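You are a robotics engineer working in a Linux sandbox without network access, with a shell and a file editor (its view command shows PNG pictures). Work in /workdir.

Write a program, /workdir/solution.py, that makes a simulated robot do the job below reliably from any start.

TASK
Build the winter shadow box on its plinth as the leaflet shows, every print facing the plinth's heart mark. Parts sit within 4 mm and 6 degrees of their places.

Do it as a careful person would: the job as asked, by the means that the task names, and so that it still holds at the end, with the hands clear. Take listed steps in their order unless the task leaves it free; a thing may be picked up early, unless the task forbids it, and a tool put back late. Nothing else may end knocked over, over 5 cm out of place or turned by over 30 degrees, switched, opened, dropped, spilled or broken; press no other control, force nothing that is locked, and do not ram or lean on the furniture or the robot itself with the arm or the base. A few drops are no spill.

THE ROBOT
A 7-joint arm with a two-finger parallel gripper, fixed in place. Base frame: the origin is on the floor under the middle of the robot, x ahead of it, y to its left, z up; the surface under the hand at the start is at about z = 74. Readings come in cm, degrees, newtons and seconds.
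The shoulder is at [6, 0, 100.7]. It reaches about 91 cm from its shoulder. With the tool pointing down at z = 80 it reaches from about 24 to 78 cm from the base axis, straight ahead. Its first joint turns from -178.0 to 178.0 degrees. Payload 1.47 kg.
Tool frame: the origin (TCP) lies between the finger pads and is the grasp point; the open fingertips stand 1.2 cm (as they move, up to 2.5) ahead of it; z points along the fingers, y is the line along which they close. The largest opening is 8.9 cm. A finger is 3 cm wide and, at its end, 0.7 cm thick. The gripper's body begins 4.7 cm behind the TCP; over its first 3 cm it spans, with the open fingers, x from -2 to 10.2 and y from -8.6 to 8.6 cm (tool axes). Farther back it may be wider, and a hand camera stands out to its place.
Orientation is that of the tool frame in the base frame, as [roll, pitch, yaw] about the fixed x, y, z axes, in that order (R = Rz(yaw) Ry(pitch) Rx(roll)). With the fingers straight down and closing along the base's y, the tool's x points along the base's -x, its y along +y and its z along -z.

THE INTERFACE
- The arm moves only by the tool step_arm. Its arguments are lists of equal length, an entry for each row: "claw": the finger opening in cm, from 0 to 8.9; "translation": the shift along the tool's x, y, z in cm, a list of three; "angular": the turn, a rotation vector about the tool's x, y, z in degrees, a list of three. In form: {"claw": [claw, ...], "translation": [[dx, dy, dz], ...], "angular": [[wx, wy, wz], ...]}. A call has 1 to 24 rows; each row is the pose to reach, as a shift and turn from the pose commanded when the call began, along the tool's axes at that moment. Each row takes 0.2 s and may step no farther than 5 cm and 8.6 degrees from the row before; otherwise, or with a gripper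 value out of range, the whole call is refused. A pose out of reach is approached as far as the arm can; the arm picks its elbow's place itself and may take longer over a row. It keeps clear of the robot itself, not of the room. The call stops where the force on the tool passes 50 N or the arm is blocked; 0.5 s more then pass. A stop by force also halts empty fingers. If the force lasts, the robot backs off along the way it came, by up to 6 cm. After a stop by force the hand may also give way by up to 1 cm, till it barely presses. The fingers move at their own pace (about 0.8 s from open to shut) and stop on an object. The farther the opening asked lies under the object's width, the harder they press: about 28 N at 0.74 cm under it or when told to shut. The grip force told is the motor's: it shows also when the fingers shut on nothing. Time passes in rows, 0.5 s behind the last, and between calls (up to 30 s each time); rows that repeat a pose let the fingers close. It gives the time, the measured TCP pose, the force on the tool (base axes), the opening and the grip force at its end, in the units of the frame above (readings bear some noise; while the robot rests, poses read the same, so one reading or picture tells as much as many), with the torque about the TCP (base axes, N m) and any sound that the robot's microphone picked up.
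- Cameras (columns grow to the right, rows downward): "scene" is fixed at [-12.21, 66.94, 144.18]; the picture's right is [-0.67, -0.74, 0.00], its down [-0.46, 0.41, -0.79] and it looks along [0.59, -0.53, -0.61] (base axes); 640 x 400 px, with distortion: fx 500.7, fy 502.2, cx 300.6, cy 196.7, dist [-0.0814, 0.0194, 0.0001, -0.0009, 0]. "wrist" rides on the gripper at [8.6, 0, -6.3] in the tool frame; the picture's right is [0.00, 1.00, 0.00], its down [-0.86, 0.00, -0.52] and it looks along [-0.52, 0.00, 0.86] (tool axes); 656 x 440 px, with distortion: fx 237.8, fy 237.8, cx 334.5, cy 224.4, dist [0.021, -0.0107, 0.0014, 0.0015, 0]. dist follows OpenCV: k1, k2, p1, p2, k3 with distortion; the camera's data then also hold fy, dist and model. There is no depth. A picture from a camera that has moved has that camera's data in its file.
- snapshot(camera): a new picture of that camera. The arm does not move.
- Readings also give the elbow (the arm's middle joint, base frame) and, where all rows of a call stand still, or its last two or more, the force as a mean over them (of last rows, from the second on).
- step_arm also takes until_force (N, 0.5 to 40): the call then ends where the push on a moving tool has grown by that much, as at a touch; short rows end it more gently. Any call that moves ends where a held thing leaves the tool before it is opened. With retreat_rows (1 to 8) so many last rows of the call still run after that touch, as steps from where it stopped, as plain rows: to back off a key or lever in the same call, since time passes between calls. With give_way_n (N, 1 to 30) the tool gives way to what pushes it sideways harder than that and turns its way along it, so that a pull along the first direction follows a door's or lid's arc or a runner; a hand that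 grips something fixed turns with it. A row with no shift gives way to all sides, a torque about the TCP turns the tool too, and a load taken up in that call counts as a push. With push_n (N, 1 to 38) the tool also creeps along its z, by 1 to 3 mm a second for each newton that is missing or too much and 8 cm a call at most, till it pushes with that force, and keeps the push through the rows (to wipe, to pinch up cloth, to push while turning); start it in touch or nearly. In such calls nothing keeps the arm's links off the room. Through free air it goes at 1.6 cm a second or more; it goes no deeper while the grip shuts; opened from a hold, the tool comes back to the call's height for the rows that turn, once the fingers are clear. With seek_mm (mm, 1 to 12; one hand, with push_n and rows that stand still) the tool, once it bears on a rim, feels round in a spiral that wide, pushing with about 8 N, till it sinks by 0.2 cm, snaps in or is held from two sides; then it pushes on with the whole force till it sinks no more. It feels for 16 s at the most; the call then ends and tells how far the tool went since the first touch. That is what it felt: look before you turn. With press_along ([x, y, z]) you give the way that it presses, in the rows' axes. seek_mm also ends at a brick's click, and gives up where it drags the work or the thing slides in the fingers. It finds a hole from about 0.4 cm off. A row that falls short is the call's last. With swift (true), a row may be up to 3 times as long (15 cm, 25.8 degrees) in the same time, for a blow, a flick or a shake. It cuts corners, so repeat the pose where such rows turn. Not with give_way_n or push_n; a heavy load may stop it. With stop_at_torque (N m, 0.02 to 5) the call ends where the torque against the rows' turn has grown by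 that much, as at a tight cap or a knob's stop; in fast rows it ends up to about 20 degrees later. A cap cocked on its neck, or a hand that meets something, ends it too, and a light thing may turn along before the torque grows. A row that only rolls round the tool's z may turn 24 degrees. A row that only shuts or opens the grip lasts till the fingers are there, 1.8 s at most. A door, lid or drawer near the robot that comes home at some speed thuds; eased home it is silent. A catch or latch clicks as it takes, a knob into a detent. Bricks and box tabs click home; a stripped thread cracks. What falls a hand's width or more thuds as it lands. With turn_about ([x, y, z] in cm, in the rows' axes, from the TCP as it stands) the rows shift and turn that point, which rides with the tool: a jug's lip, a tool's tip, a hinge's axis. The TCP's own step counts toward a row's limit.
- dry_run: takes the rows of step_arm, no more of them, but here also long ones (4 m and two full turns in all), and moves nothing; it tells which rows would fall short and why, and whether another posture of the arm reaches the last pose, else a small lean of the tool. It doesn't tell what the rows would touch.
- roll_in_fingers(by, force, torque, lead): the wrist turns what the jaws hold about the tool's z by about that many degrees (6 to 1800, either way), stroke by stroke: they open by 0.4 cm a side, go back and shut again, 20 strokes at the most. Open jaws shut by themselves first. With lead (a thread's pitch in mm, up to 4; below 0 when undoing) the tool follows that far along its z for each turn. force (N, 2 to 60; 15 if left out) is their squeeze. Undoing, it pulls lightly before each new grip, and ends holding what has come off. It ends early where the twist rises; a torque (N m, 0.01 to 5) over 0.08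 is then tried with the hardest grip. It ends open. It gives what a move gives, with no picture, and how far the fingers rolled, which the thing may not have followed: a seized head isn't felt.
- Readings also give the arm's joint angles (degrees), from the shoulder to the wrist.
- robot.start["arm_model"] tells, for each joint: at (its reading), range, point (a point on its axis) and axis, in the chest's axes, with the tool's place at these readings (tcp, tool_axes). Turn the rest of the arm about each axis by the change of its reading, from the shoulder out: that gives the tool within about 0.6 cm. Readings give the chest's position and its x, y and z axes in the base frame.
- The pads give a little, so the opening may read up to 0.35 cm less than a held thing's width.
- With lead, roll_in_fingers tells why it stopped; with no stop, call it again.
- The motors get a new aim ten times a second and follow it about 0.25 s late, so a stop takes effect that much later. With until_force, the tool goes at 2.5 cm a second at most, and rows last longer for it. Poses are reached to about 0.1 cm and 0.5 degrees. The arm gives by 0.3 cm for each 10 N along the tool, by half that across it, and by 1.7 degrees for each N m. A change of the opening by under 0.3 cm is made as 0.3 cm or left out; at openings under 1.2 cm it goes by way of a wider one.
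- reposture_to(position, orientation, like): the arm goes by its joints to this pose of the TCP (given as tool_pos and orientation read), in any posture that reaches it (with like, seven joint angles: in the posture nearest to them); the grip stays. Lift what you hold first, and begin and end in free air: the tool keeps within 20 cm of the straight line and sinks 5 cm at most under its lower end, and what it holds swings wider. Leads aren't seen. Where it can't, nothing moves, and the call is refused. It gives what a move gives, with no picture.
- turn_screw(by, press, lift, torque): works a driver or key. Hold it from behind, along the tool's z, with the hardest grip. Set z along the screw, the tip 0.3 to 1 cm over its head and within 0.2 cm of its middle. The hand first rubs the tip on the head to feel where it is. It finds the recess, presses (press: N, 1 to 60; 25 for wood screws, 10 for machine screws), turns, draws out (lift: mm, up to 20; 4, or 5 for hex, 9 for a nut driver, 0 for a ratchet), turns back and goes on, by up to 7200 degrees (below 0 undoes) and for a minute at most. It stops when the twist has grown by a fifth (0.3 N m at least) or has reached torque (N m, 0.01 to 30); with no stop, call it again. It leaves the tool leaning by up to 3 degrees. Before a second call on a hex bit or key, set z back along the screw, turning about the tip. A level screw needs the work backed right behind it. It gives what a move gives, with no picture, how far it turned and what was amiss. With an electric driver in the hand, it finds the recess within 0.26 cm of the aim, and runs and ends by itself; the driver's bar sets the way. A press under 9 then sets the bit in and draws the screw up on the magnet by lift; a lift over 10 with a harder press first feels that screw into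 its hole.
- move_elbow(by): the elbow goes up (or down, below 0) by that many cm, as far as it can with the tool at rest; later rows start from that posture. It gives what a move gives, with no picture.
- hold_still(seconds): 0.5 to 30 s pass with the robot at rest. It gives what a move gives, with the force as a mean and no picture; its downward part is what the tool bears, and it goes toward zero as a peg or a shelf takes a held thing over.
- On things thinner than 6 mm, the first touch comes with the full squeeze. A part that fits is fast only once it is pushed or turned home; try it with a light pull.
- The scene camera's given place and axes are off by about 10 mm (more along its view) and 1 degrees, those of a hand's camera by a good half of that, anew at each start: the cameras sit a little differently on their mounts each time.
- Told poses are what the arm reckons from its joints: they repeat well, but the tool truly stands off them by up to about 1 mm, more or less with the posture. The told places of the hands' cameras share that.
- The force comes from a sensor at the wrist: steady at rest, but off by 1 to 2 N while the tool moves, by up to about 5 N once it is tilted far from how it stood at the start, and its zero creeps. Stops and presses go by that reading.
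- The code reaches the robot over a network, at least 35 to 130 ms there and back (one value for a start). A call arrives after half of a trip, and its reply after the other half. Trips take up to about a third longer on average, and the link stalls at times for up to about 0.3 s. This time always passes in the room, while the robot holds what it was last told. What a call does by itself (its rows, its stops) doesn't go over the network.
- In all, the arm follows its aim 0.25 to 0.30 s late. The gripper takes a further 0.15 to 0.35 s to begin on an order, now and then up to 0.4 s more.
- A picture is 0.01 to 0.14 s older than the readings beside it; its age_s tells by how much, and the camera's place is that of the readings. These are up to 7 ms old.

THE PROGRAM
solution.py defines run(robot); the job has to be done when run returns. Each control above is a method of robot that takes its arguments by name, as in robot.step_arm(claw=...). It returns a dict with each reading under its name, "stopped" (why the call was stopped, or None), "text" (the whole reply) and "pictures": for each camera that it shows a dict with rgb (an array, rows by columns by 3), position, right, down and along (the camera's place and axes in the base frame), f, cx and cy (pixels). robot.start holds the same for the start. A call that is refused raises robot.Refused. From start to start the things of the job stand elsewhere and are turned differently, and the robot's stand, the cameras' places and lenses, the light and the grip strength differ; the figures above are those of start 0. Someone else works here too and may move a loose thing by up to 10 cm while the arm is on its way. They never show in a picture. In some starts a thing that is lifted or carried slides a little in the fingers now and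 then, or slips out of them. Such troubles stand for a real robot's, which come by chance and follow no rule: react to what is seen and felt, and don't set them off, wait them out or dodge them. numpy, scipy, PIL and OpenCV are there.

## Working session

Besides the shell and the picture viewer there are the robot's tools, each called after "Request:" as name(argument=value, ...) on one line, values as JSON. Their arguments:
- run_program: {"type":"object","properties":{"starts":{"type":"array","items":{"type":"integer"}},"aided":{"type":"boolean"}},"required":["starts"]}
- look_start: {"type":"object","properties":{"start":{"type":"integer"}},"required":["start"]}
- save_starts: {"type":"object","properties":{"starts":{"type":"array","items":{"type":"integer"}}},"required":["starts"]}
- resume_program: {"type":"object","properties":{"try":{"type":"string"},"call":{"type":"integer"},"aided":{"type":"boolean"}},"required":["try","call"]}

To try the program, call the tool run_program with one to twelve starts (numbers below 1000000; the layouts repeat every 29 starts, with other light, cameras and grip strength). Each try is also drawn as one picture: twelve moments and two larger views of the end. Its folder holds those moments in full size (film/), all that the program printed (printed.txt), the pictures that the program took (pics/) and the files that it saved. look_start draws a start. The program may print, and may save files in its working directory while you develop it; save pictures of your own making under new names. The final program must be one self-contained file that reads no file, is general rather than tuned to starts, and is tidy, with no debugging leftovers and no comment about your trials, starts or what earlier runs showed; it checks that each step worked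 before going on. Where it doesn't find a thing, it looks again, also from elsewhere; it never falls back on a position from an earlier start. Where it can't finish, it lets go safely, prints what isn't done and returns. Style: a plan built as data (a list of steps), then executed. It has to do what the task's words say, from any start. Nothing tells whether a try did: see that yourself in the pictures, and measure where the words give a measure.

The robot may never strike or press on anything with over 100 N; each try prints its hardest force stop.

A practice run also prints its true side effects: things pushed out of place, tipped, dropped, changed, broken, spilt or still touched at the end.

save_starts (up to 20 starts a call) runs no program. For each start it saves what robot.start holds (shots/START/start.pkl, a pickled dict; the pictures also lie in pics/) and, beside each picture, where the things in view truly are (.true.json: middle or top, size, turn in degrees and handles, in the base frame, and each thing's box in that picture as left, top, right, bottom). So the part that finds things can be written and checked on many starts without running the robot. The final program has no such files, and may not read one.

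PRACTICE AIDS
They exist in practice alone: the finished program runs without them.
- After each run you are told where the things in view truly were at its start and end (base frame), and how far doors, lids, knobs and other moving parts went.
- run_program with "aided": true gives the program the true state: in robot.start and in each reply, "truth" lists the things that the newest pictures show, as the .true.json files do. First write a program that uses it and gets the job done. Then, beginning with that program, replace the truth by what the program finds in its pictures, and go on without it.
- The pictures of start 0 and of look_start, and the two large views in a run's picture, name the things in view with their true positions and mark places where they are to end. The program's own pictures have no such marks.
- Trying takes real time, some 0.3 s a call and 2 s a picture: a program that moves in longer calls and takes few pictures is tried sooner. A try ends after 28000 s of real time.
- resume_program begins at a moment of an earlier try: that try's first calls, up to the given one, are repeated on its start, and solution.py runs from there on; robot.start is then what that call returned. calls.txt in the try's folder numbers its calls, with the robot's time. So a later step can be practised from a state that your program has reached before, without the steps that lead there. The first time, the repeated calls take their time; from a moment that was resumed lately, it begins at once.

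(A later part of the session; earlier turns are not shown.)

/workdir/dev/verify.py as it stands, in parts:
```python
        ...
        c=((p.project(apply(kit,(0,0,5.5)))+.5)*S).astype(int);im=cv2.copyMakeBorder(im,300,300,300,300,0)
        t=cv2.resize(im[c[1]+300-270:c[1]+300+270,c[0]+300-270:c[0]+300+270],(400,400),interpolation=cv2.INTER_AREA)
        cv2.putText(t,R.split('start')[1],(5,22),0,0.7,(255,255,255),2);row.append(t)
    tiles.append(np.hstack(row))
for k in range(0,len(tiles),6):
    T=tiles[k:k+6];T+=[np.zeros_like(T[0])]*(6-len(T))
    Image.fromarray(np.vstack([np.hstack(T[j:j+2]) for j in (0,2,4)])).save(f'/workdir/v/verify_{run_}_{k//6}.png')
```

View /workdir/v/verify_038_0.png

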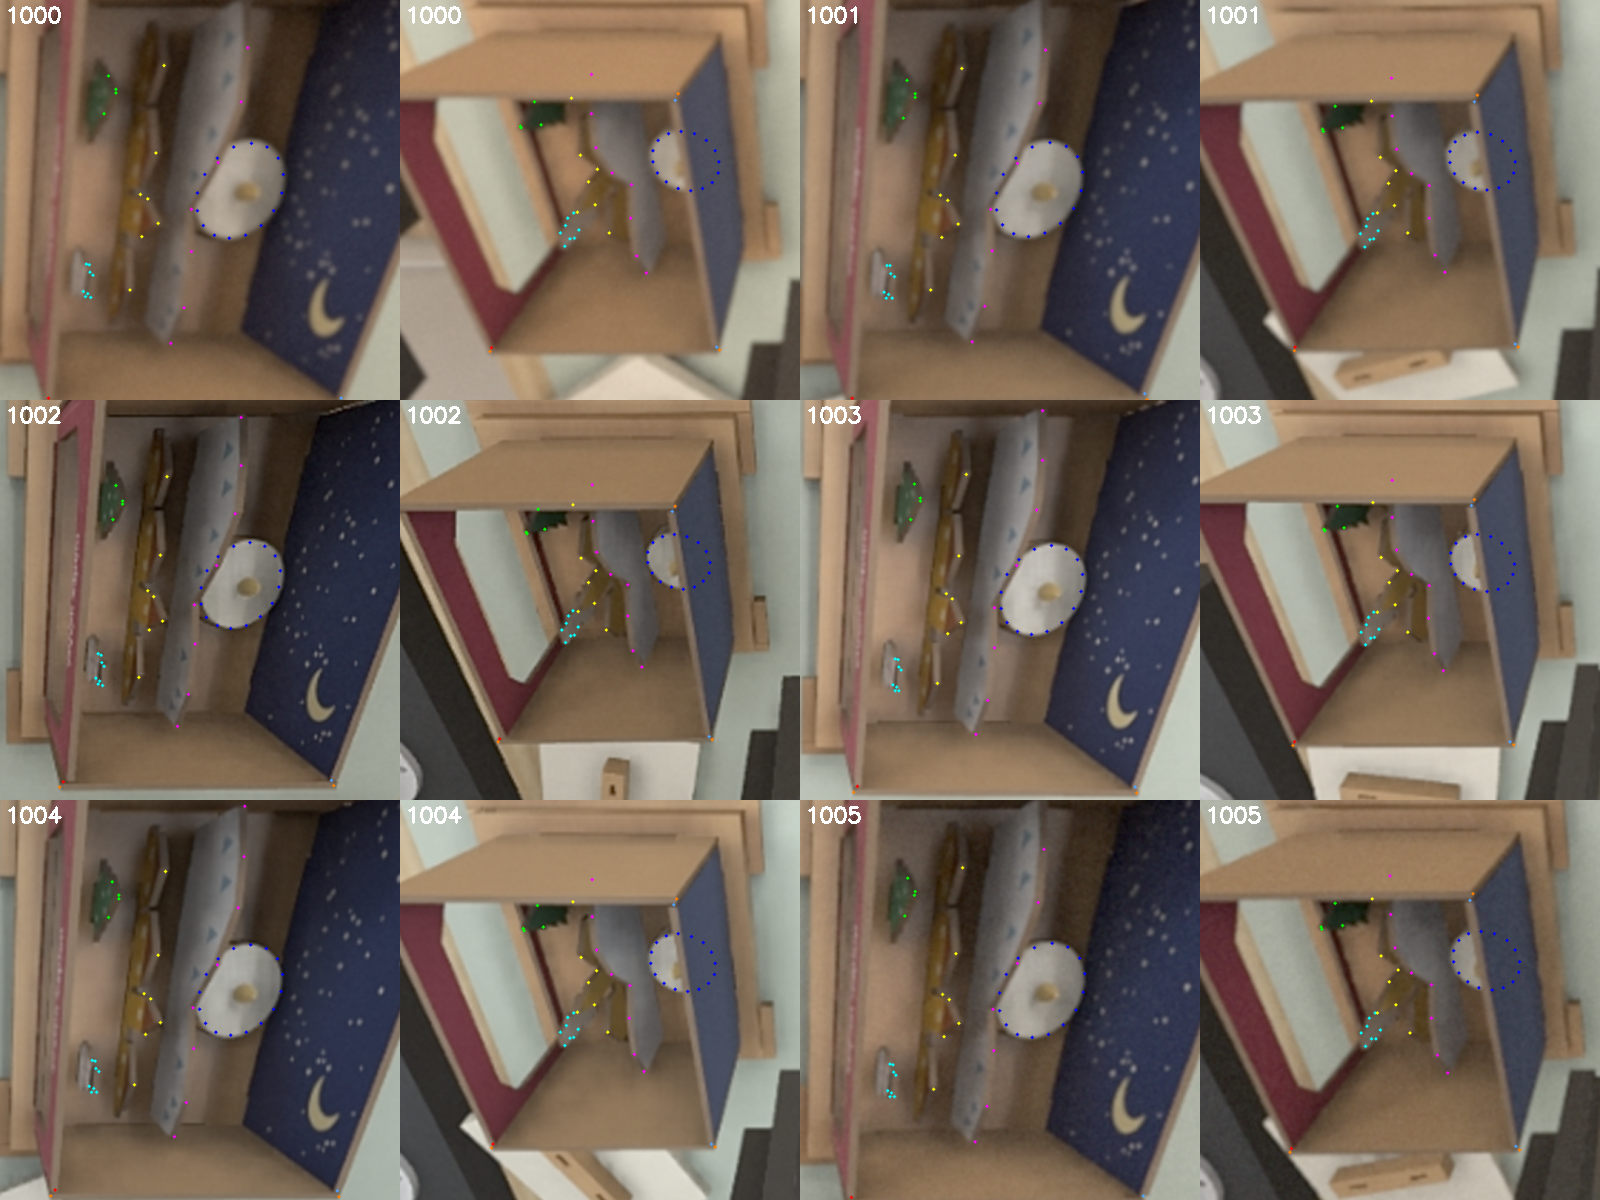

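View /workdir/v/verify_038_1.png

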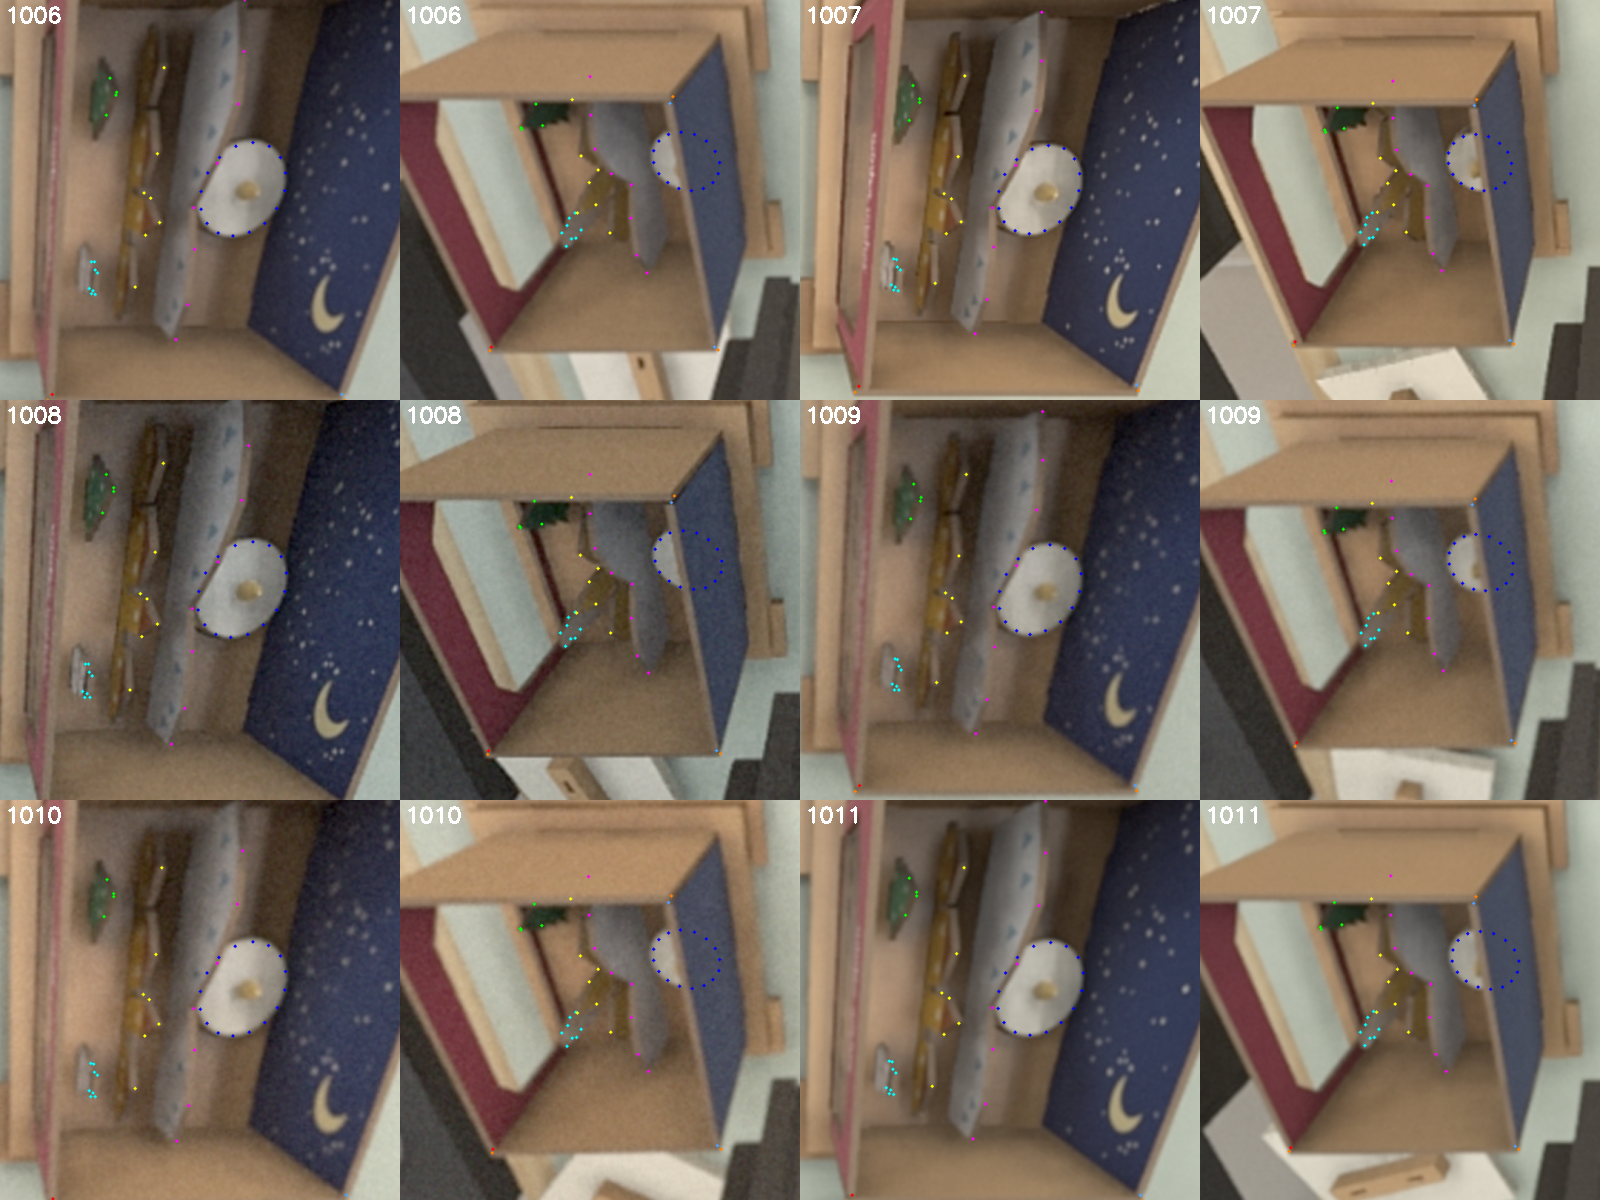

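Request:
run_program(starts=[1012,1013,1014,1015,1016,1017,1018,1019,1020])

```text
start 1012: the program ran to its end; ended at 804 s after 407 calls; force stops 0; side effects: none; picture: runs/039_start1012/film.png
truly, at the start (base frame, cm): night sky panel middle [66.7, 41.5, 80.5], turned -90.0 degrees; snowy hills panel middle [58.2, 41.5, 78.9], turned -90.0 degrees; village panel middle [53.7, 41.5, 78.7], turned -90.0 degrees; fir tree middle [48.2, 45.5, 78.2], turned -90.0 degrees; snowman middle [48.2, 37.5, 78.0], turned -90.0 degrees; side wall middle [61.7, 2.5, 80.5], turned -90.0 degrees; side wall middle [66.7, 2.5, 80.5], turned -90.0 degrees; window frame middle [62.5, 41.5, 80.5], turned -90.0 degrees; heart topper middle [42.7, 45.5, 77.8], turned -90.0 degrees; round topper middle [42.7, 37.5, 77.8], turned -90.0 degrees; battery tea light middle [63.3, 31.1, 77.3], turned 41.0 degrees; shadow box lid middle [42.4, 1.3, 76.4], turned 95.0 degrees
truly, at the end (base frame, cm): fir tree middle [47.8, 25.4, 78.6], turned -90.0 degrees; snowman middle [47.8, 18.7, 78.4], turned -90.0 degrees; side wall middle [51.2, 28.8, 80.9], turned 180.0 degrees; side wall middle [51.2, 15.2, 80.9], turned 180.0 degrees; window frame middle [45.6, 22.0, 80.9], turned -90.0 degrees; heart topper middle [51.2, 24.4, 89.1], turned -90.0 degrees; round topper middle [51.2, 19.6, 89.1], turned -90.0 degrees; shadow box lid middle [51.2, 22.0, 86.5], turned 90.0 degrees; slotted plinth middle [51.2, 22.0, 76.0], turned -90.0 degrees; shadow box kit board middle [54.2, 22.0, 75.3], turned -90.0 degrees
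The shadow box is built.

start 1013: the program ran to its end; ended at 744 s after 376 calls; force stops 0; side effects: none; picture: runs/039_start1013/film.png
truly, at the start (base frame, cm): night sky panel middle [51.7, 51.5, 80.5], turned -90.0 degrees; snowy hills panel middle [43.2, 51.5, 78.9], turned -90.0 degrees; village panel middle [38.7, 51.5, 78.7], turned -90.0 degrees; fir tree middle [33.2, 55.5, 78.2], turned -90.0 degrees; snowman middle [33.2, 47.5, 78.0], turned -90.0 degrees; side wall middle [46.7, 12.5, 80.5], turned -90.0 degrees; side wall middle [51.7, 12.5, 80.5], turned -90.0 degrees; window frame middle [47.5, 51.5, 80.5], turned -90.0 degrees; heart topper middle [27.7, 55.5, 77.8], turned -90.0 degrees; round topper middle [27.7, 47.5, 77.8], turned -90.0 degrees; battery tea light middle [48.0, 29.5, 77.3], turned -4.0 degrees; shadow box lid middle [34.9, 14.7, 76.4], turned -9.0 degrees; slotted plinth middle [36.2, 32.0, 76.0], turned -90.0 degrees; shadow box kit board middle [39.2, 32.0, 75.3], turned -90.0 degrees; shadow box leaflet middle [73.5, 29.9, 87.3], turned -70.0 degrees
truly, at the end (base frame, cm): village panel middle [34.8, 32.0, 79.1], turned -90.0 degrees; fir tree middle [32.8, 35.4, 78.6], turned -90.0 degrees; snowman middle [32.8, 28.6, 78.4], turned -90.0 degrees; side wall middle [36.3, 38.8, 80.9], turned -180.0 degrees; side wall middle [36.2, 25.3, 80.9], turned 180.0 degrees; window frame middle [30.7, 32.1, 80.9], turned -90.0 degrees; heart topper middle [36.3, 34.4, 89.1], turned -90.0 degrees; round topper middle [36.3, 29.6, 89.1], turned -90.0 degrees; shadow box lid middle [36.3, 32.1, 86.5], turned 90.0 degrees; slotted plinth middle [36.2, 32.0, 76.0], turned -90.0 degrees; shadow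 box kit board middle [39.2, 32.0, 75.3], turned -90.0 degrees
The shadow box is built.

start 1014: the program ran to its end; ended at 777 s after 388 calls; force stops 0; side effects: none; picture: runs/039_start1014/film.png
truly, at the start (base frame, cm): night sky panel middle [56.7, 41.5, 80.5], turned -90.0 degrees; snowy hills panel middle [48.2, 41.5, 78.9], turned -90.0 degrees; village panel middle [43.7, 41.5, 78.7], turned -90.0 degrees; fir tree middle [38.2, 45.5, 78.2], turned -90.0 degrees; snowman middle [38.2, 37.5, 78.0], turned -90.0 degrees; side wall middle [51.7, 2.5, 80.5], turned -90.0 degrees; side wall middle [56.7, 2.5, 80.5], turned -90.0 degrees; window frame middle [52.5, 41.5, 80.5], turned -90.0 degrees; heart topper middle [32.7, 45.5, 77.8], turned -90.0 degrees; round topper middle [32.7, 37.5, 77.8], turned -90.0 degrees; battery tea light middle [54.4, 29.0, 77.3], turned -78.0 degrees; shadow box lid middle [33.7, -4.9, 76.2], turned -63.0 degrees; slotted plinth middle [41.2, 22.0, 76.0], turned -90.0 degrees; shadow box kit board middle [44.2, 22.0, 75.3], turned -90.0 degrees; shadow box leaflet middle [76.4, 19.9, 87.3], turned -77.0 degrees; folded teal t-shirt middle [63.2, -18.4, 77.0], turned -89.0 degrees
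truly, at the end (base frame, cm): village panel middle [39.8, 22.1, 79.1], turned -90.0 degrees; fir tree middle [37.8, 25.5, 78.6], turned -90.0 degrees; snowman middle [37.8, 18.7, 78.4], turned -90.0 degrees; side wall middle [41.2, 28.8, 80.9], turned -180.0 degrees; side wall middle [41.2, 15.3, 80.9], turned -180.0 degrees; window frame middle [35.6, 22.0, 80.9], turned -90.0 degrees; heart topper middle [41.4, 24.5, 89.1], turned -91.0 degrees; round topper middle [41.4, 19.7, 89.1], turned -90.0 degrees; shadow box lid middle [41.4, 22.1, 86.5], turned -90.0 degrees; slotted plinth middle [41.2, 22.1, 76.0], turned -90.0 degrees; shadow box kit board middle [44.2, 22.0, 75.3], turned -90.0 degrees
The shadow box is built.

start 1015: the program ran to its end; ended at 746 s after 365 calls; force stops 0; side effects: none; picture: runs/039_start1015/film.png
truly, at the start (base frame, cm): night sky panel middle [51.7, 36.5, 80.5], turned -90.0 degrees; snowy hills panel middle [43.2, 36.5, 78.9], turned -90.0 degrees; village panel middle [38.7, 36.5, 78.7], turned -90.0 degrees; fir tree middle [33.2, 40.5, 78.2], turned -90.0 degrees; snowman middle [33.2, 32.5, 78.0], turned -90.0 degrees; side wall middle [46.7, -2.5, 80.5], turned -90.0 degrees; side wall middle [51.7, -2.5, 80.5], turned -90.0 degrees; window frame middle [47.5, 36.5, 80.5], turned -90.0 degrees; heart topper middle [27.7, 40.5, 77.8], turned -90.0 degrees; round topper middle [27.7, 32.5, 77.8], turned -90.0 degrees; battery tea light middle [48.3, 12.3, 77.3], turned 78.0 degrees; shadow box lid middle [34.2, -6.6, 76.4], turned 38.0 degrees; slotted plinth middle [36.2, 17.0, 76.0], turned -90.0 degrees; shadow box kit board middle [39.2, 17.0, 75.3], turned -90.0 degrees
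truly, at the end (base frame, cm): side wall middle [36.2, 23.7, 80.9], turned -180.0 degrees; side wall middle [36.3, 10.3, 80.9], turned -180.0 degrees; window frame middle [30.6, 16.9, 80.9], turned -90.0 degrees; heart topper middle [36.2, 19.6, 89.1], turned -90.0 degrees; round topper middle [36.2, 14.8, 89.1], turned -90.0 degrees; shadow box lid middle [36.2, 17.2, 86.5], turned 90.0 degrees; slotted plinth middle [36.2, 17.0, 76.0], turned -90.0 degrees; shadow box kit board middle [39.2, 17.0, 75.3], turned -90.0 degrees; shadow box leaflet middle [69.2, 24.5, 87.3], turned -93.0 degrees
The shadow box is built.

start 1016: the program ran to its end; ended at 755 s after 393 calls; force stops 0; side effects: none; picture: runs/039_start1016/film.png
truly, at the start (base frame, cm): night sky panel middle [51.7, 46.5, 80.5], turned -90.0 degrees; snowy hills panel middle [43.2, 46.5, 78.9], turned -90.0 degrees; village panel middle [38.7, 46.5, 78.7], turned -90.0 degrees; fir tree middle [33.2, 50.5, 78.2], turned -90.0 degrees; snowman middle [33.2, 42.5, 78.0], turned -90.0 degrees; side wall middle [46.7, 7.5, 80.5], turned -90.0 degrees; side wall middle [51.7, 7.5, 80.5], turned -90.0 degrees; window frame middle [47.5, 46.5, 80.5], turned -90.0 degrees; heart topper middle [27.7, 50.5, 77.8], turned -90.0 degrees; round topper middle [27.7, 42.5, 77.8], turned -90.0 degrees; battery tea light middle [46.6, 24.3, 77.3], turned 171.0 degrees; shadow box lid middle [33.2, 7.5, 76.4], turned -90.0 degrees; folded teal t-shirt middle [58.2, -13.4, 77.0], turned -89.0 degrees; folded teal t-shirt middle [58.8, -12.8, 75.0], turned -91.0 degrees; slotted plinth middle [36.2, 27.0, 76.0], turned -90.0 degrees; shadow box leaflet middle [69.4, 28.4, 87.3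], turned -85.0 degrees
truly, at the end (base frame, cm): side wall middle [36.2, 33.7, 80.9], turned 180.0 degrees; side wall middle [36.2, 20.2, 80.9], turned 180.0 degrees; window frame middle [30.5, 27.0, 80.9], turned -90.0 degrees; heart topper middle [36.2, 29.4, 89.1], turned -90.0 degrees; round topper middle [36.2, 24.6, 89.1], turned -90.0 degrees; shadow box lid middle [36.2, 27.0, 86.5], turned -90.0 degrees; slotted plinth middle [36.1, 27.0, 76.0], turned -90.0 degrees; shadow box kit board middle [39.2, 27.0, 75.3], turned -90.0 degrees; shadow box leaflet middle [69.4, 28.4, 87.3], turned -85.0 degrees
put the lid on: the arm stopped: stopped in row 5: the held thing left the tool; the commanded pose is now the measured one
The shadow box is built.

start 1017: the program ran to its end; ended at 763 s after 368 calls; force stops 0; side effects: none; picture: runs/039_start1017/film.png
truly, at the start (base frame, cm): night sky panel middle [56.7, 31.5, 80.5], turned -90.0 degrees; snowy hills panel middle [48.2, 31.5, 78.9], turned -90.0 degrees; village panel middle [43.7, 31.5, 78.7], turned -90.0 degrees; fir tree middle [38.2, 35.5, 78.2], turned -90.0 degrees; snowman middle [38.2, 27.5, 78.0], turned -90.0 degrees; side wall middle [51.7, -7.5, 80.5], turned -90.0 degrees; side wall middle [56.7, -7.5, 80.5], turned -90.0 degrees; window frame middle [52.5, 31.5, 80.5], turned -90.0 degrees; heart topper middle [32.7, 35.5, 77.8], turned -90.0 degrees; round topper middle [32.7, 27.5, 77.8], turned -90.0 degrees; battery tea light middle [57.2, 11.1, 77.3], turned 126.0 degrees; shadow box lid middle [40.0, -7.4, 76.4], turned 30.0 degrees; shadow box kit board middle [44.2, 12.0, 75.3], turned -90.0 degrees; slotted plinth middle [41.2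, 12.0, 76.0], turned -90.0 degrees; yellow t-shirt middle [66.4, 53.3, 77.7], its own corners (two of the hem, then the upper outer ends) [[67.8, 48.4, 74.5], [61.8, 50.2, 74.6], [57.7, 53.1, 74.5], [67.7, 56.8, 74.6]], the middle of its top edge [61.8, 51.5, 79.1], 18% lying open; t-shirt basket middle [65.2, 53.0, 77.2], turned 0.0 degrees
truly, at the end (base frame, cm): village panel middle [39.8, 12.1, 79.1], turned -90.0 degrees; snowman middle [37.7, 8.7, 78.4], turned -90.0 degrees; side wall middle [41.2, 18.8, 80.9], turned 180.0 degrees; side wall middle [41.2, 5.3, 80.9], turned 180.0 degrees; window frame middle [35.6, 12.1, 80.9], turned -90.0 degrees; heart topper middle [41.2, 14.4, 89.1], turned -90.0 degrees; round topper middle [41.2, 9.6, 89.1], turned -90.0 degrees; shadow box lid middle [41.2, 12.0, 86.5], turned 90.0 degrees; slotted plinth middle [41.2, 12.0, 76.0], turned -90.0 degrees; shadow box kit board middle [44.2, 12.0, 75.3], turned -90.0 degrees
The shadow box is built.

start 1018: the program ran to its end; ended at 756 s after 369 calls; force stops 0; side effects: none; picture: runs/039_start1018/film.png
truly, at the start (base frame, cm): night sky panel middle [51.7, 41.5, 80.5], turned -90.0 degrees; snowy hills panel middle [43.2, 41.5, 78.9], turned -90.0 degrees; village panel middle [38.7, 41.5, 78.7], turned -90.0 degrees; fir tree middle [33.2, 45.5, 78.2], turned -90.0 degrees; snowman middle [33.2, 37.5, 78.0], turned -90.0 degrees; side wall middle [46.7, 2.5, 80.5], turned -90.0 degrees; side wall middle [51.7, 2.5, 80.5], turned -90.0 degrees; window frame middle [47.5, 41.5, 80.5], turned -90.0 degrees; heart topper middle [27.7, 45.5, 77.8], turned -90.0 degrees; round topper middle [27.7, 37.5, 77.8], turned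 -90.0 degrees; battery tea light middle [51.1, 20.2, 77.3], turned 60.0 degrees; shadow box lid middle [35.6, 0.8, 76.4], turned -56.0 degrees; slotted plinth middle [36.2, 22.0, 76.0], turned -90.0 degrees; folded teal t-shirt middle [58.2, -18.4, 77.0], turned -89.0 degrees; folded teal t-shirt middle [58.8, -17.8, 75.0], turned -91.0 degrees; shadow box kit board middle [39.2, 22.0, 75.3], turned -90.0 degrees
truly, at the end (base frame, cm): side wall middle [36.2, 28.8, 80.9], turned 180.0 degrees; side wall middle [36.2, 15.3, 80.9], turned 180.0 degrees; window frame middle [30.6, 22.1, 80.9], turned -90.0 degrees; heart topper middle [36.4, 24.6, 89.1], turned -91.0 degrees; round topper middle [36.4, 19.8, 89.1], turned -90.0 degrees; shadow box lid middle [36.4, 22.2, 86.5], turned -90.0 degrees; slotted plinth middle [36.2, 22.0, 76.0], turned -90.0 degrees; shadow box kit board middle [39.2, 22.0, 75.3], turned -90.0 degrees; shadow box leaflet middle [66.0, 23.0, 87.3], turned -91.0 degrees
The shadow box is built.

start 1019: the program ran to its end; ended at 830 s after 424 calls; force stops 0; side effects: none; picture: runs/039_start1019/film.png
truly, at the start (base frame, cm): night sky panel middle [51.7, 41.5, 80.5], turned -90.0 degrees; snowy hills panel middle [43.2, 41.5, 78.9], turned -90.0 degrees; village panel middle [38.7, 41.5, 78.7], turned -90.0 degrees; fir tree middle [33.2, 45.5, 78.2], turned -90.0 degrees; snowman middle [33.2, 37.5, 78.0], turned -90.0 degrees; side wall middle [46.7, 2.5, 80.5], turned -90.0 degrees; side wall middle [51.7, 2.5, 80.5], turned -90.0 degrees; window frame middle [47.5, 41.5, 80.5], turned -90.0 degrees; heart topper middle [27.7, 45.5, 77.8], turned -90.0 degrees; round topper middle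 [27.7, 37.5, 77.8], turned -90.0 degrees; battery tea light middle [47.8, 15.4, 77.3], turned 175.0 degrees; shadow box lid middle [34.4, -2.4, 76.4], turned 34.0 degrees; slotted plinth middle [36.2, 22.0, 76.0], turned -90.0 degrees
truly, at the end (base frame, cm): side wall middle [36.2, 28.8, 80.9], turned -180.0 degrees; window frame middle [30.6, 22.0, 80.9], turned -90.0 degrees; heart topper middle [36.2, 24.4, 89.1], turned -90.0 degrees; round topper middle [36.2, 19.6, 89.1], turned -90.0 degrees; shadow box lid middle [36.2, 22.0, 86.5], turned 90.0 degrees; slotted plinth middle [36.2, 22.0, 76.0], turned -90.0 degrees; shadow box kit board middle [39.2, 22.0, 75.3], turned -90.0 degrees
set the tea light in its well: the tea light has moved
The shadow box is built.

start 1020: the program ran to its end; ended at 891 s after 454 calls; force stops 0; side effects: none; picture: runs/039_start1020/film.png
truly, at the start (base frame, cm): night sky panel middle [51.7, 41.5, 80.5], turned -90.0 degrees; snowy hills panel middle [43.2, 41.5, 78.9], turned -90.0 degrees; village panel middle [38.7, 41.5, 78.7], turned -90.0 degrees; fir tree middle [33.2, 45.5, 78.2], turned -90.0 degrees; snowman middle [33.2, 37.5, 78.0], turned -90.0 degrees; side wall middle [46.7, 2.5, 80.5], turned -90.0 degrees; side wall middle [51.7, 2.5, 80.5], turned -90.0 degrees; window frame middle [47.5, 41.5, 80.5], turned -90.0 degrees; heart topper middle [27.7, 45.5, 77.8], turned -90.0 degrees; round topper middle [27.7, 37.5, 77.8], turned -90.0 degrees; battery tea light middle [22.7, 21.7, 76.8], turned 130.0 degrees; shadow box lid middle [36.5, 2.5, 76.4], turned 168.0 degrees; slotted plinth middle [36.2, 22.0, 76.0], turned -90.0 degrees; shadow box kit board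 middle [39.2, 22.0, 75.3], turned -90.0 degrees; shadow box leaflet middle [72.1, 22.2, 87.3], turned -108.0 degrees; folded teal t-shirt middle [58.2, -18.4, 77.0], turned -89.0 degrees
truly, at the end (base frame, cm): snowman middle [32.8, 18.6, 78.4], turned -90.0 degrees; side wall middle [36.2, 28.8, 80.9], turned -180.0 degrees; side wall middle [36.2, 15.2, 80.9], turned 180.0 degrees; window frame middle [30.6, 22.0, 80.9], turned -90.0 degrees; heart topper middle [36.4, 24.4, 89.1], turned -90.0 degrees; round topper middle [36.4, 19.6, 89.1], turned -90.0 degrees; shadow box lid middle [36.4, 22.0, 86.5], turned -90.0 degrees; slotted plinth middle [36.2, 22.0, 76.0], turned -90.0 degrees; shadow box kit board middle [39.2, 22.0, 75.3], turned -90.0 degrees
set the snowman in its slot: the snowman does not go in
The shadow box is built.
```

Request:
run_program(starts=[1021,1022,1023,1024,1025,1026,1027,1028])

```text
start 1021: the program ran to its end; ended at 742 s after 367 calls; force stops 0; side effects: none; picture: runs/040_start1021/film.png
truly, at the start (base frame, cm): night sky panel middle [61.7, 46.5, 80.5], turned -90.0 degrees; snowy hills panel middle [53.2, 46.5, 78.9], turned -90.0 degrees; village panel middle [48.7, 46.5, 78.7], turned -90.0 degrees; fir tree middle [43.2, 50.5, 78.2], turned -90.0 degrees; snowman middle [43.2, 42.5, 78.0], turned -90.0 degrees; side wall middle [56.7, 7.5, 80.5], turned -90.0 degrees; side wall middle [61.7, 7.5, 80.5], turned -90.0 degrees; window frame middle [57.5, 46.5, 80.5], turned -90.0 degrees; heart topper middle [37.7, 50.5, 77.8], turned -90.0 degrees; round topper middle [37.7, 42.5, 77.8], turned -90.0 degrees; battery tea light middle [57.8, 22.4, 77.3], turned -146.0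 degrees; shadow box lid middle [40.9, -0.6, 76.2], turned -166.0 degrees; folded teal t-shirt middle [68.2, -13.4, 77.0], turned -89.0 degrees; folded teal t-shirt middle [68.8, -12.8, 75.0], turned -91.0 degrees; slotted plinth middle [46.2, 27.0, 76.0], turned -90.0 degrees; shadow box kit board middle [49.2, 27.0, 75.3], turned -90.0 degrees
truly, at the end (base frame, cm): side wall middle [46.2, 33.8, 80.9], turned 180.0 degrees; heart topper middle [46.1, 29.5, 89.1], turned -90.0 degrees; round topper middle [46.2, 24.7, 89.1], turned -89.0 degrees; shadow box lid middle [46.1, 27.1, 86.5], turned -90.0 degrees; slotted plinth middle [46.2, 27.0, 76.0], turned -90.0 degrees; shadow box kit board middle [49.2, 27.0, 75.3], turned -90.0 degrees
The shadow box is built.

start 1022: the program ran to its end; ended at 734 s after 368 calls; force stops 0; side effects: none; picture: runs/040_start1022/film.png
truly, at the start (base frame, cm): night sky panel middle [61.7, 36.5, 80.5], turned -90.0 degrees; snowy hills panel middle [53.2, 36.5, 78.9], turned -90.0 degrees; village panel middle [48.7, 36.5, 78.7], turned -90.0 degrees; fir tree middle [43.2, 40.5, 78.2], turned -90.0 degrees; snowman middle [43.2, 32.5, 78.0], turned -90.0 degrees; side wall middle [56.7, -2.5, 80.5], turned -90.0 degrees; side wall middle [61.7, -2.5, 80.5], turned -90.0 degrees; window frame middle [57.5, 36.5, 80.5], turned -90.0 degrees; heart topper middle [37.7, 40.5, 77.8], turned -90.0 degrees; round topper middle [37.7, 32.5, 77.8], turned -90.0 degrees; battery tea light middle [62.9, 23.6, 77.3], turned -35.0 degrees; shadow box lid middle [47.6, -1.9, 76.4], turned -102.0 degrees; slotted plinth middle [46.2, 17.0, 76.0], turned -90.0 degrees; shadow box kit board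 middle [49.2, 17.0, 75.3], turned -90.0 degrees; shadow box leaflet middle [79.3, 22.1, 87.3], turned -86.0 degrees
truly, at the end (base frame, cm): side wall middle [46.2, 23.8, 80.9], turned -180.0 degrees; side wall middle [46.2, 10.3, 80.9], turned -180.0 degrees; window frame middle [40.5, 17.1, 80.9], turned -90.0 degrees; heart topper middle [46.2, 19.5, 89.1], turned -90.0 degrees; round topper middle [46.2, 14.8, 89.1], turned -90.0 degrees; shadow box lid middle [46.2, 17.2, 86.5], turned -90.0 degrees; slotted plinth middle [46.1, 17.1, 76.0], turned -90.0 degrees; shadow box kit board middle [49.2, 17.0, 75.3], turned -90.0 degrees; shadow box leaflet middle [79.3, 22.1, 87.3], turned -86.0 degrees
The shadow box is built.

start 1023: the program ran to its end; ended at 779 s after 372 calls; force stops 0; side effects: none; picture: runs/040_start1023/film.png
truly, at the start (base frame, cm): night sky panel middle [61.7, 46.5, 80.5], turned -90.0 degrees; snowy hills panel middle [53.2, 46.5, 78.9], turned -90.0 degrees; village panel middle [48.7, 46.5, 78.7], turned -90.0 degrees; fir tree middle [43.2, 50.5, 78.2], turned -90.0 degrees; snowman middle [43.2, 42.5, 78.0], turned -90.0 degrees; side wall middle [56.7, 7.5, 80.5], turned -90.0 degrees; side wall middle [61.7, 7.5, 80.5], turned -90.0 degrees; window frame middle [57.5, 46.5, 80.5], turned -90.0 degrees; heart topper middle [37.7, 50.5, 77.8], turned -90.0 degrees; round topper middle [37.7, 42.5, 77.8], turned -90.0 degrees; battery tea light middle [63.2, 24.1, 77.3], turned 178.0 degrees; shadow box lid middle [42.1, 4.0, 76.4], turned 93.0 degrees; slotted plinth middle [46.2, 27.0, 76.0], turned -90.0 degrees; shadow box kit board middle [49.2, 27.0, 75.3], turned -90.0 degrees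; shadow box leaflet middle [79.0, 32.4, 87.3], turned -89.0 degrees
truly, at the end (base frame, cm): side wall middle [46.2, 33.7, 80.9], turned -180.0 degrees; side wall middle [46.2, 20.3, 80.9], turned -180.0 degrees; window frame middle [40.5, 27.0, 80.9], turned -90.0 degrees; heart topper middle [46.2, 29.5, 89.1], turned -90.0 degrees; round topper middle [46.2, 24.7, 89.1], turned -90.0 degrees; shadow box lid middle [46.2, 27.1, 86.5], turned 90.0 degrees; slotted plinth middle [46.1, 27.0, 76.0], turned -90.0 degrees; shadow box kit board middle [49.2, 27.0, 75.3], turned -90.0 degrees; shadow box leaflet middle [79.0, 32.4, 87.3], turned -89.0 degrees
The shadow box is built.

start 1024: the program ran to its end; ended at 732 s after 368 calls; force stops 0; side effects: none; picture: runs/040_start1024/film.png
truly, at the start (base frame, cm): night sky panel middle [61.7, 46.5, 80.5], turned -90.0 degrees; snowy hills panel middle [53.2, 46.5, 78.9], turned -90.0 degrees; village panel middle [48.7, 46.5, 78.7], turned -90.0 degrees; fir tree middle [43.2, 50.5, 78.2], turned -90.0 degrees; snowman middle [43.2, 42.5, 78.0], turned -90.0 degrees; side wall middle [56.7, 7.5, 80.5], turned -90.0 degrees; side wall middle [61.7, 7.5, 80.5], turned -90.0 degrees; window frame middle [57.5, 46.5, 80.5], turned -90.0 degrees; heart topper middle [37.7, 50.5, 77.8], turned -90.0 degrees; round topper middle [37.7, 42.5, 77.8], turned -90.0 degrees; battery tea light middle [59.3, 21.7, 77.3], turned -106.0 degrees; shadow box lid middle [38.3, 1.6, 76.2], turned 5.0 degrees; slotted plinth middle [46.2, 27.0, 76.0], turned -90.0 degrees; shadow box kit board middle [49.2, 27.0, 75.3], turned -90.0 degrees; folded teal t-shirt middle [68.2, -13.4, 77.0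], turned -89.0 degrees
truly, at the end (base frame, cm): snowman middle [42.8, 23.7, 78.4], turned -90.0 degrees; side wall middle [46.2, 33.8, 80.9], turned -180.0 degrees; side wall middle [46.2, 20.3, 80.9], turned -180.0 degrees; window frame middle [40.6, 27.0, 80.9], turned -90.0 degrees; heart topper middle [46.2, 29.6, 89.1], turned -90.0 degrees; round topper middle [46.2, 24.8, 89.1], turned -90.0 degrees; shadow box lid middle [46.2, 27.2, 86.6], turned 90.0 degrees; slotted plinth middle [46.2, 27.0, 76.0], turned -90.0 degrees; shadow box kit board middle [49.2, 27.0, 75.3], turned -90.0 degrees; shadow box leaflet middle [79.3, 23.0, 87.3], turned -96.0 degrees
The shadow box is built.

start 1025: the program ran to its end; ended at 886 s after 452 calls; force stops 0; side effects: none; picture: runs/040_start1025/film.png
truly, at the start (base frame, cm): night sky panel middle [56.7, 31.5, 80.5], turned -90.0 degrees; snowy hills panel middle [48.2, 31.5, 78.9], turned -90.0 degrees; village panel middle [43.7, 31.5, 78.7], turned -90.0 degrees; fir tree middle [38.2, 35.5, 78.2], turned -90.0 degrees; snowman middle [38.2, 27.5, 78.0], turned -90.0 degrees; side wall middle [51.7, -7.5, 80.5], turned -90.0 degrees; side wall middle [56.7, -7.5, 80.5], turned -90.0 degrees; window frame middle [52.5, 31.5, 80.5], turned -90.0 degrees; heart topper middle [32.7, 35.5, 77.8], turned -90.0 degrees; round topper middle [32.7, 27.5, 77.8], turned -90.0 degrees; battery tea light middle [58.2, 2.8, 77.3], turned -173.0 degrees; shadow box lid middle [36.5, -9.0, 76.4], turned -61.0 degrees; slotted plinth middle [41.2, 12.0, 76.0], turned -90.0 degrees; shadow box kit board middle [44.2, 12.0, 75.3], turned -90.0 degrees; shadow box leaflet middle [72.7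, 14.4, 87.3], turned -93.0 degrees
truly, at the end (base frame, cm): side wall middle [41.2, 18.7, 80.9], turned 180.0 degrees; window frame middle [35.6, 12.0, 80.9], turned -90.0 degrees; heart topper middle [41.3, 14.4, 89.1], turned -90.0 degrees; round topper middle [41.3, 9.6, 89.1], turned -90.0 degrees; shadow box lid middle [41.2, 12.0, 86.5], turned 90.0 degrees; slotted plinth middle [41.2, 12.0, 76.0], turned -90.0 degrees; shadow box kit board middle [44.2, 12.0, 75.3], turned -90.0 degrees; shadow box leaflet middle [72.7, 14.4, 87.3], turned -93.0 degrees
put the lid on: the arm stopped: stopped in row 4: the held thing left the tool; the commanded pose is now the measured one
The shadow box is built.

start 1026: the program ran to its end; ended at 765 s after 400 calls; force stops 0; side effects: none; picture: runs/040_start1026/film.png
truly, at the start (base frame, cm): night sky panel middle [61.7, 51.5, 80.5], turned -90.0 degrees; snowy hills panel middle [53.2, 51.5, 78.9], turned -90.0 degrees; village panel middle [48.7, 51.5, 78.7], turned -90.0 degrees; fir tree middle [43.2, 55.5, 78.2], turned -90.0 degrees; snowman middle [43.2, 47.5, 78.0], turned -90.0 degrees; side wall middle [56.7, 12.5, 80.5], turned -90.0 degrees; side wall middle [61.7, 12.5, 80.5], turned -90.0 degrees; window frame middle [57.5, 51.5, 80.5], turned -90.0 degrees; heart topper middle [37.7, 55.5, 77.8], turned -90.0 degrees; round topper middle [37.7, 47.5, 77.8], turned -90.0 degrees; battery tea light middle [62.1, 35.0, 77.3], turned 45.0 degrees; shadow box lid middle [41.4, 6.8, 76.4], turned -84.0 degrees; folded teal t-shirt middle [68.2, -8.4, 77.0], turned -89.0 degrees; slotted plinth middle [46.2, 32.0, 76.0], turned -90.0 degrees; folded teal t-shirt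 middle [68.8, -7.8, 75.0], turned -91.0 degrees
truly, at the end (base frame, cm): side wall middle [46.2, 38.8, 80.9], turned -180.0 degrees; side wall middle [46.1, 25.3, 80.9], turned -180.0 degrees; window frame middle [40.6, 32.0, 80.9], turned -90.0 degrees; heart topper middle [46.3, 34.6, 89.1], turned -90.0 degrees; round topper middle [46.2, 29.7, 89.1], turned -90.0 degrees; shadow box lid middle [46.2, 32.2, 86.5], turned -90.0 degrees; slotted plinth middle [46.1, 32.1, 76.0], turned -90.0 degrees; shadow box kit board middle [49.2, 32.0, 75.3], turned -90.0 degrees
set the tea light in its well: the tea light has moved
The shadow box is built.

start 1027: the program ran to its end; ended at 749 s after 368 calls; force stops 0; side effects: none; picture: runs/040_start1027/film.png
truly, at the start (base frame, cm): night sky panel middle [56.7, 36.5, 80.5], turned -90.0 degrees; snowy hills panel middle [48.2, 36.5, 78.9], turned -90.0 degrees; village panel middle [43.7, 36.5, 78.7], turned -90.0 degrees; fir tree middle [38.2, 40.5, 78.2], turned -90.0 degrees; snowman middle [38.2, 32.5, 78.0], turned -90.0 degrees; side wall middle [51.7, -2.5, 80.5], turned -90.0 degrees; side wall middle [56.7, -2.5, 80.5], turned -90.0 degrees; window frame middle [52.5, 36.5, 80.5], turned -90.0 degrees; heart topper middle [32.7, 40.5, 77.8], turned -90.0 degrees; round topper middle [32.7, 32.5, 77.8], turned -90.0 degrees; battery tea light middle [58.0, 18.9, 77.3], turned 137.0 degrees; shadow box lid middle [35.9, -10.6, 76.4], turned -109.0 degrees; slotted plinth middle [41.2, 17.0, 76.0], turned -90.0 degrees
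truly, at the end (base frame, cm): side wall middle [41.2, 23.7, 80.9], turned -180.0 degrees; side wall middle [41.2, 10.2, 80.9], turned -180.0 degrees; window frame middle [35.6, 17.0, 80.9], turned -90.0 degrees; heart topper middle [41.4, 19.4, 89.1], turned -91.0 degrees; round topper middle [41.3, 14.6, 89.1], turned -90.0 degrees; shadow box lid middle [41.3, 17.0, 86.5], turned -90.0 degrees; slotted plinth middle [41.2, 17.0, 76.0], turned -90.0 degrees; shadow box kit board middle [44.2, 17.0, 75.3], turned -90.0 degrees
The shadow box is built.

start 1028: the program ran to its end; ended at 938 s after 503 calls; force stops 0; side effects: none; picture: runs/040_start1028/film.png
truly, at the start (base frame, cm): night sky panel middle [51.7, 51.5, 80.5], turned -90.0 degrees; snowy hills panel middle [43.2, 51.5, 78.9], turned -90.0 degrees; village panel middle [38.7, 51.5, 78.7], turned -90.0 degrees; fir tree middle [33.2, 55.5, 78.2], turned -90.0 degrees; snowman middle [33.2, 47.5, 78.0], turned -90.0 degrees; side wall middle [46.7, 12.5, 80.5], turned -90.0 degrees; side wall middle [51.7, 12.5, 80.5], turned -90.0 degrees; window frame middle [47.5, 51.5, 80.5], turned -90.0 degrees; heart topper middle [27.7, 55.5, 77.8], turned -90.0 degrees; round topper middle [27.7, 47.5, 77.8], turned -90.0 degrees; battery tea light middle [48.1, 34.4, 77.3], turned 139.0 degrees; shadow box lid middle [30.9, 9.3, 76.4], turned -135.0 degrees; slotted plinth middle [36.2, 32.0, 76.0], turned -90.0 degrees; shadow box kit board middle [39.2, 32.0, 75.3], turned -90.0 degrees
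truly, at the end (base frame, cm): village panel middle [34.8, 32.0, 79.1], turned -90.0 degrees; fir tree middle [32.8, 35.4, 78.6], turned -90.0 degrees; snowman middle [32.8, 28.7, 78.4], turned -90.0 degrees; side wall middle [36.2, 38.8, 80.9], turned -180.0 degrees; side wall middle [36.2, 25.3, 80.9], turned 180.0 degrees; window frame middle [30.6, 32.1, 80.9], turned -90.0 degrees; heart topper middle [36.2, 34.4, 89.1], turned -90.0 degrees; round topper middle [36.2, 29.6, 89.1], turned -90.0 degrees; shadow box lid middle [36.2, 32.0, 86.5], turned -90.0 degrees; slotted plinth middle [36.2, 32.0, 76.0], turned -90.0 degrees; shadow box kit board middle [39.2, 32.0, 75.3], turned -90.0 degrees
set the fir tree in its slot: the fir tree does not go in
set the tea light in its well: the tea light has moved
set the tea light in its well: the tea light slipped out
The shadow box is built.
```

```bash
cd /workdir; sed -i 's/for k in range(0,len(tiles),6):/for k in range(0,len(tiles),10):/; s/T=tiles\[k:k+6\];T+=\[np.zeros_like(T\[0\])\]\*(6-len(T))/T=tiles[k:k+10];T+=[np.zeros_like(T[0])]*(10-len(T))/; s/for j in (0,2,4)/for j in (0,2,4,6,8)/; s/k\/\/6/k\/\/10/; s/(400,400)/(340,340)/' dev/verify.py; python3 dev/verify.py 039 & python3 dev/verify.py 040; wait; ls v | grep verify; md5sum solution.py
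```

```text
verify_038_0.png
verify_038_1.png
verify_039_0.png
verify_040_0.png
c57541c168e6c57d336cd0a42a7caf70  solution.py
```

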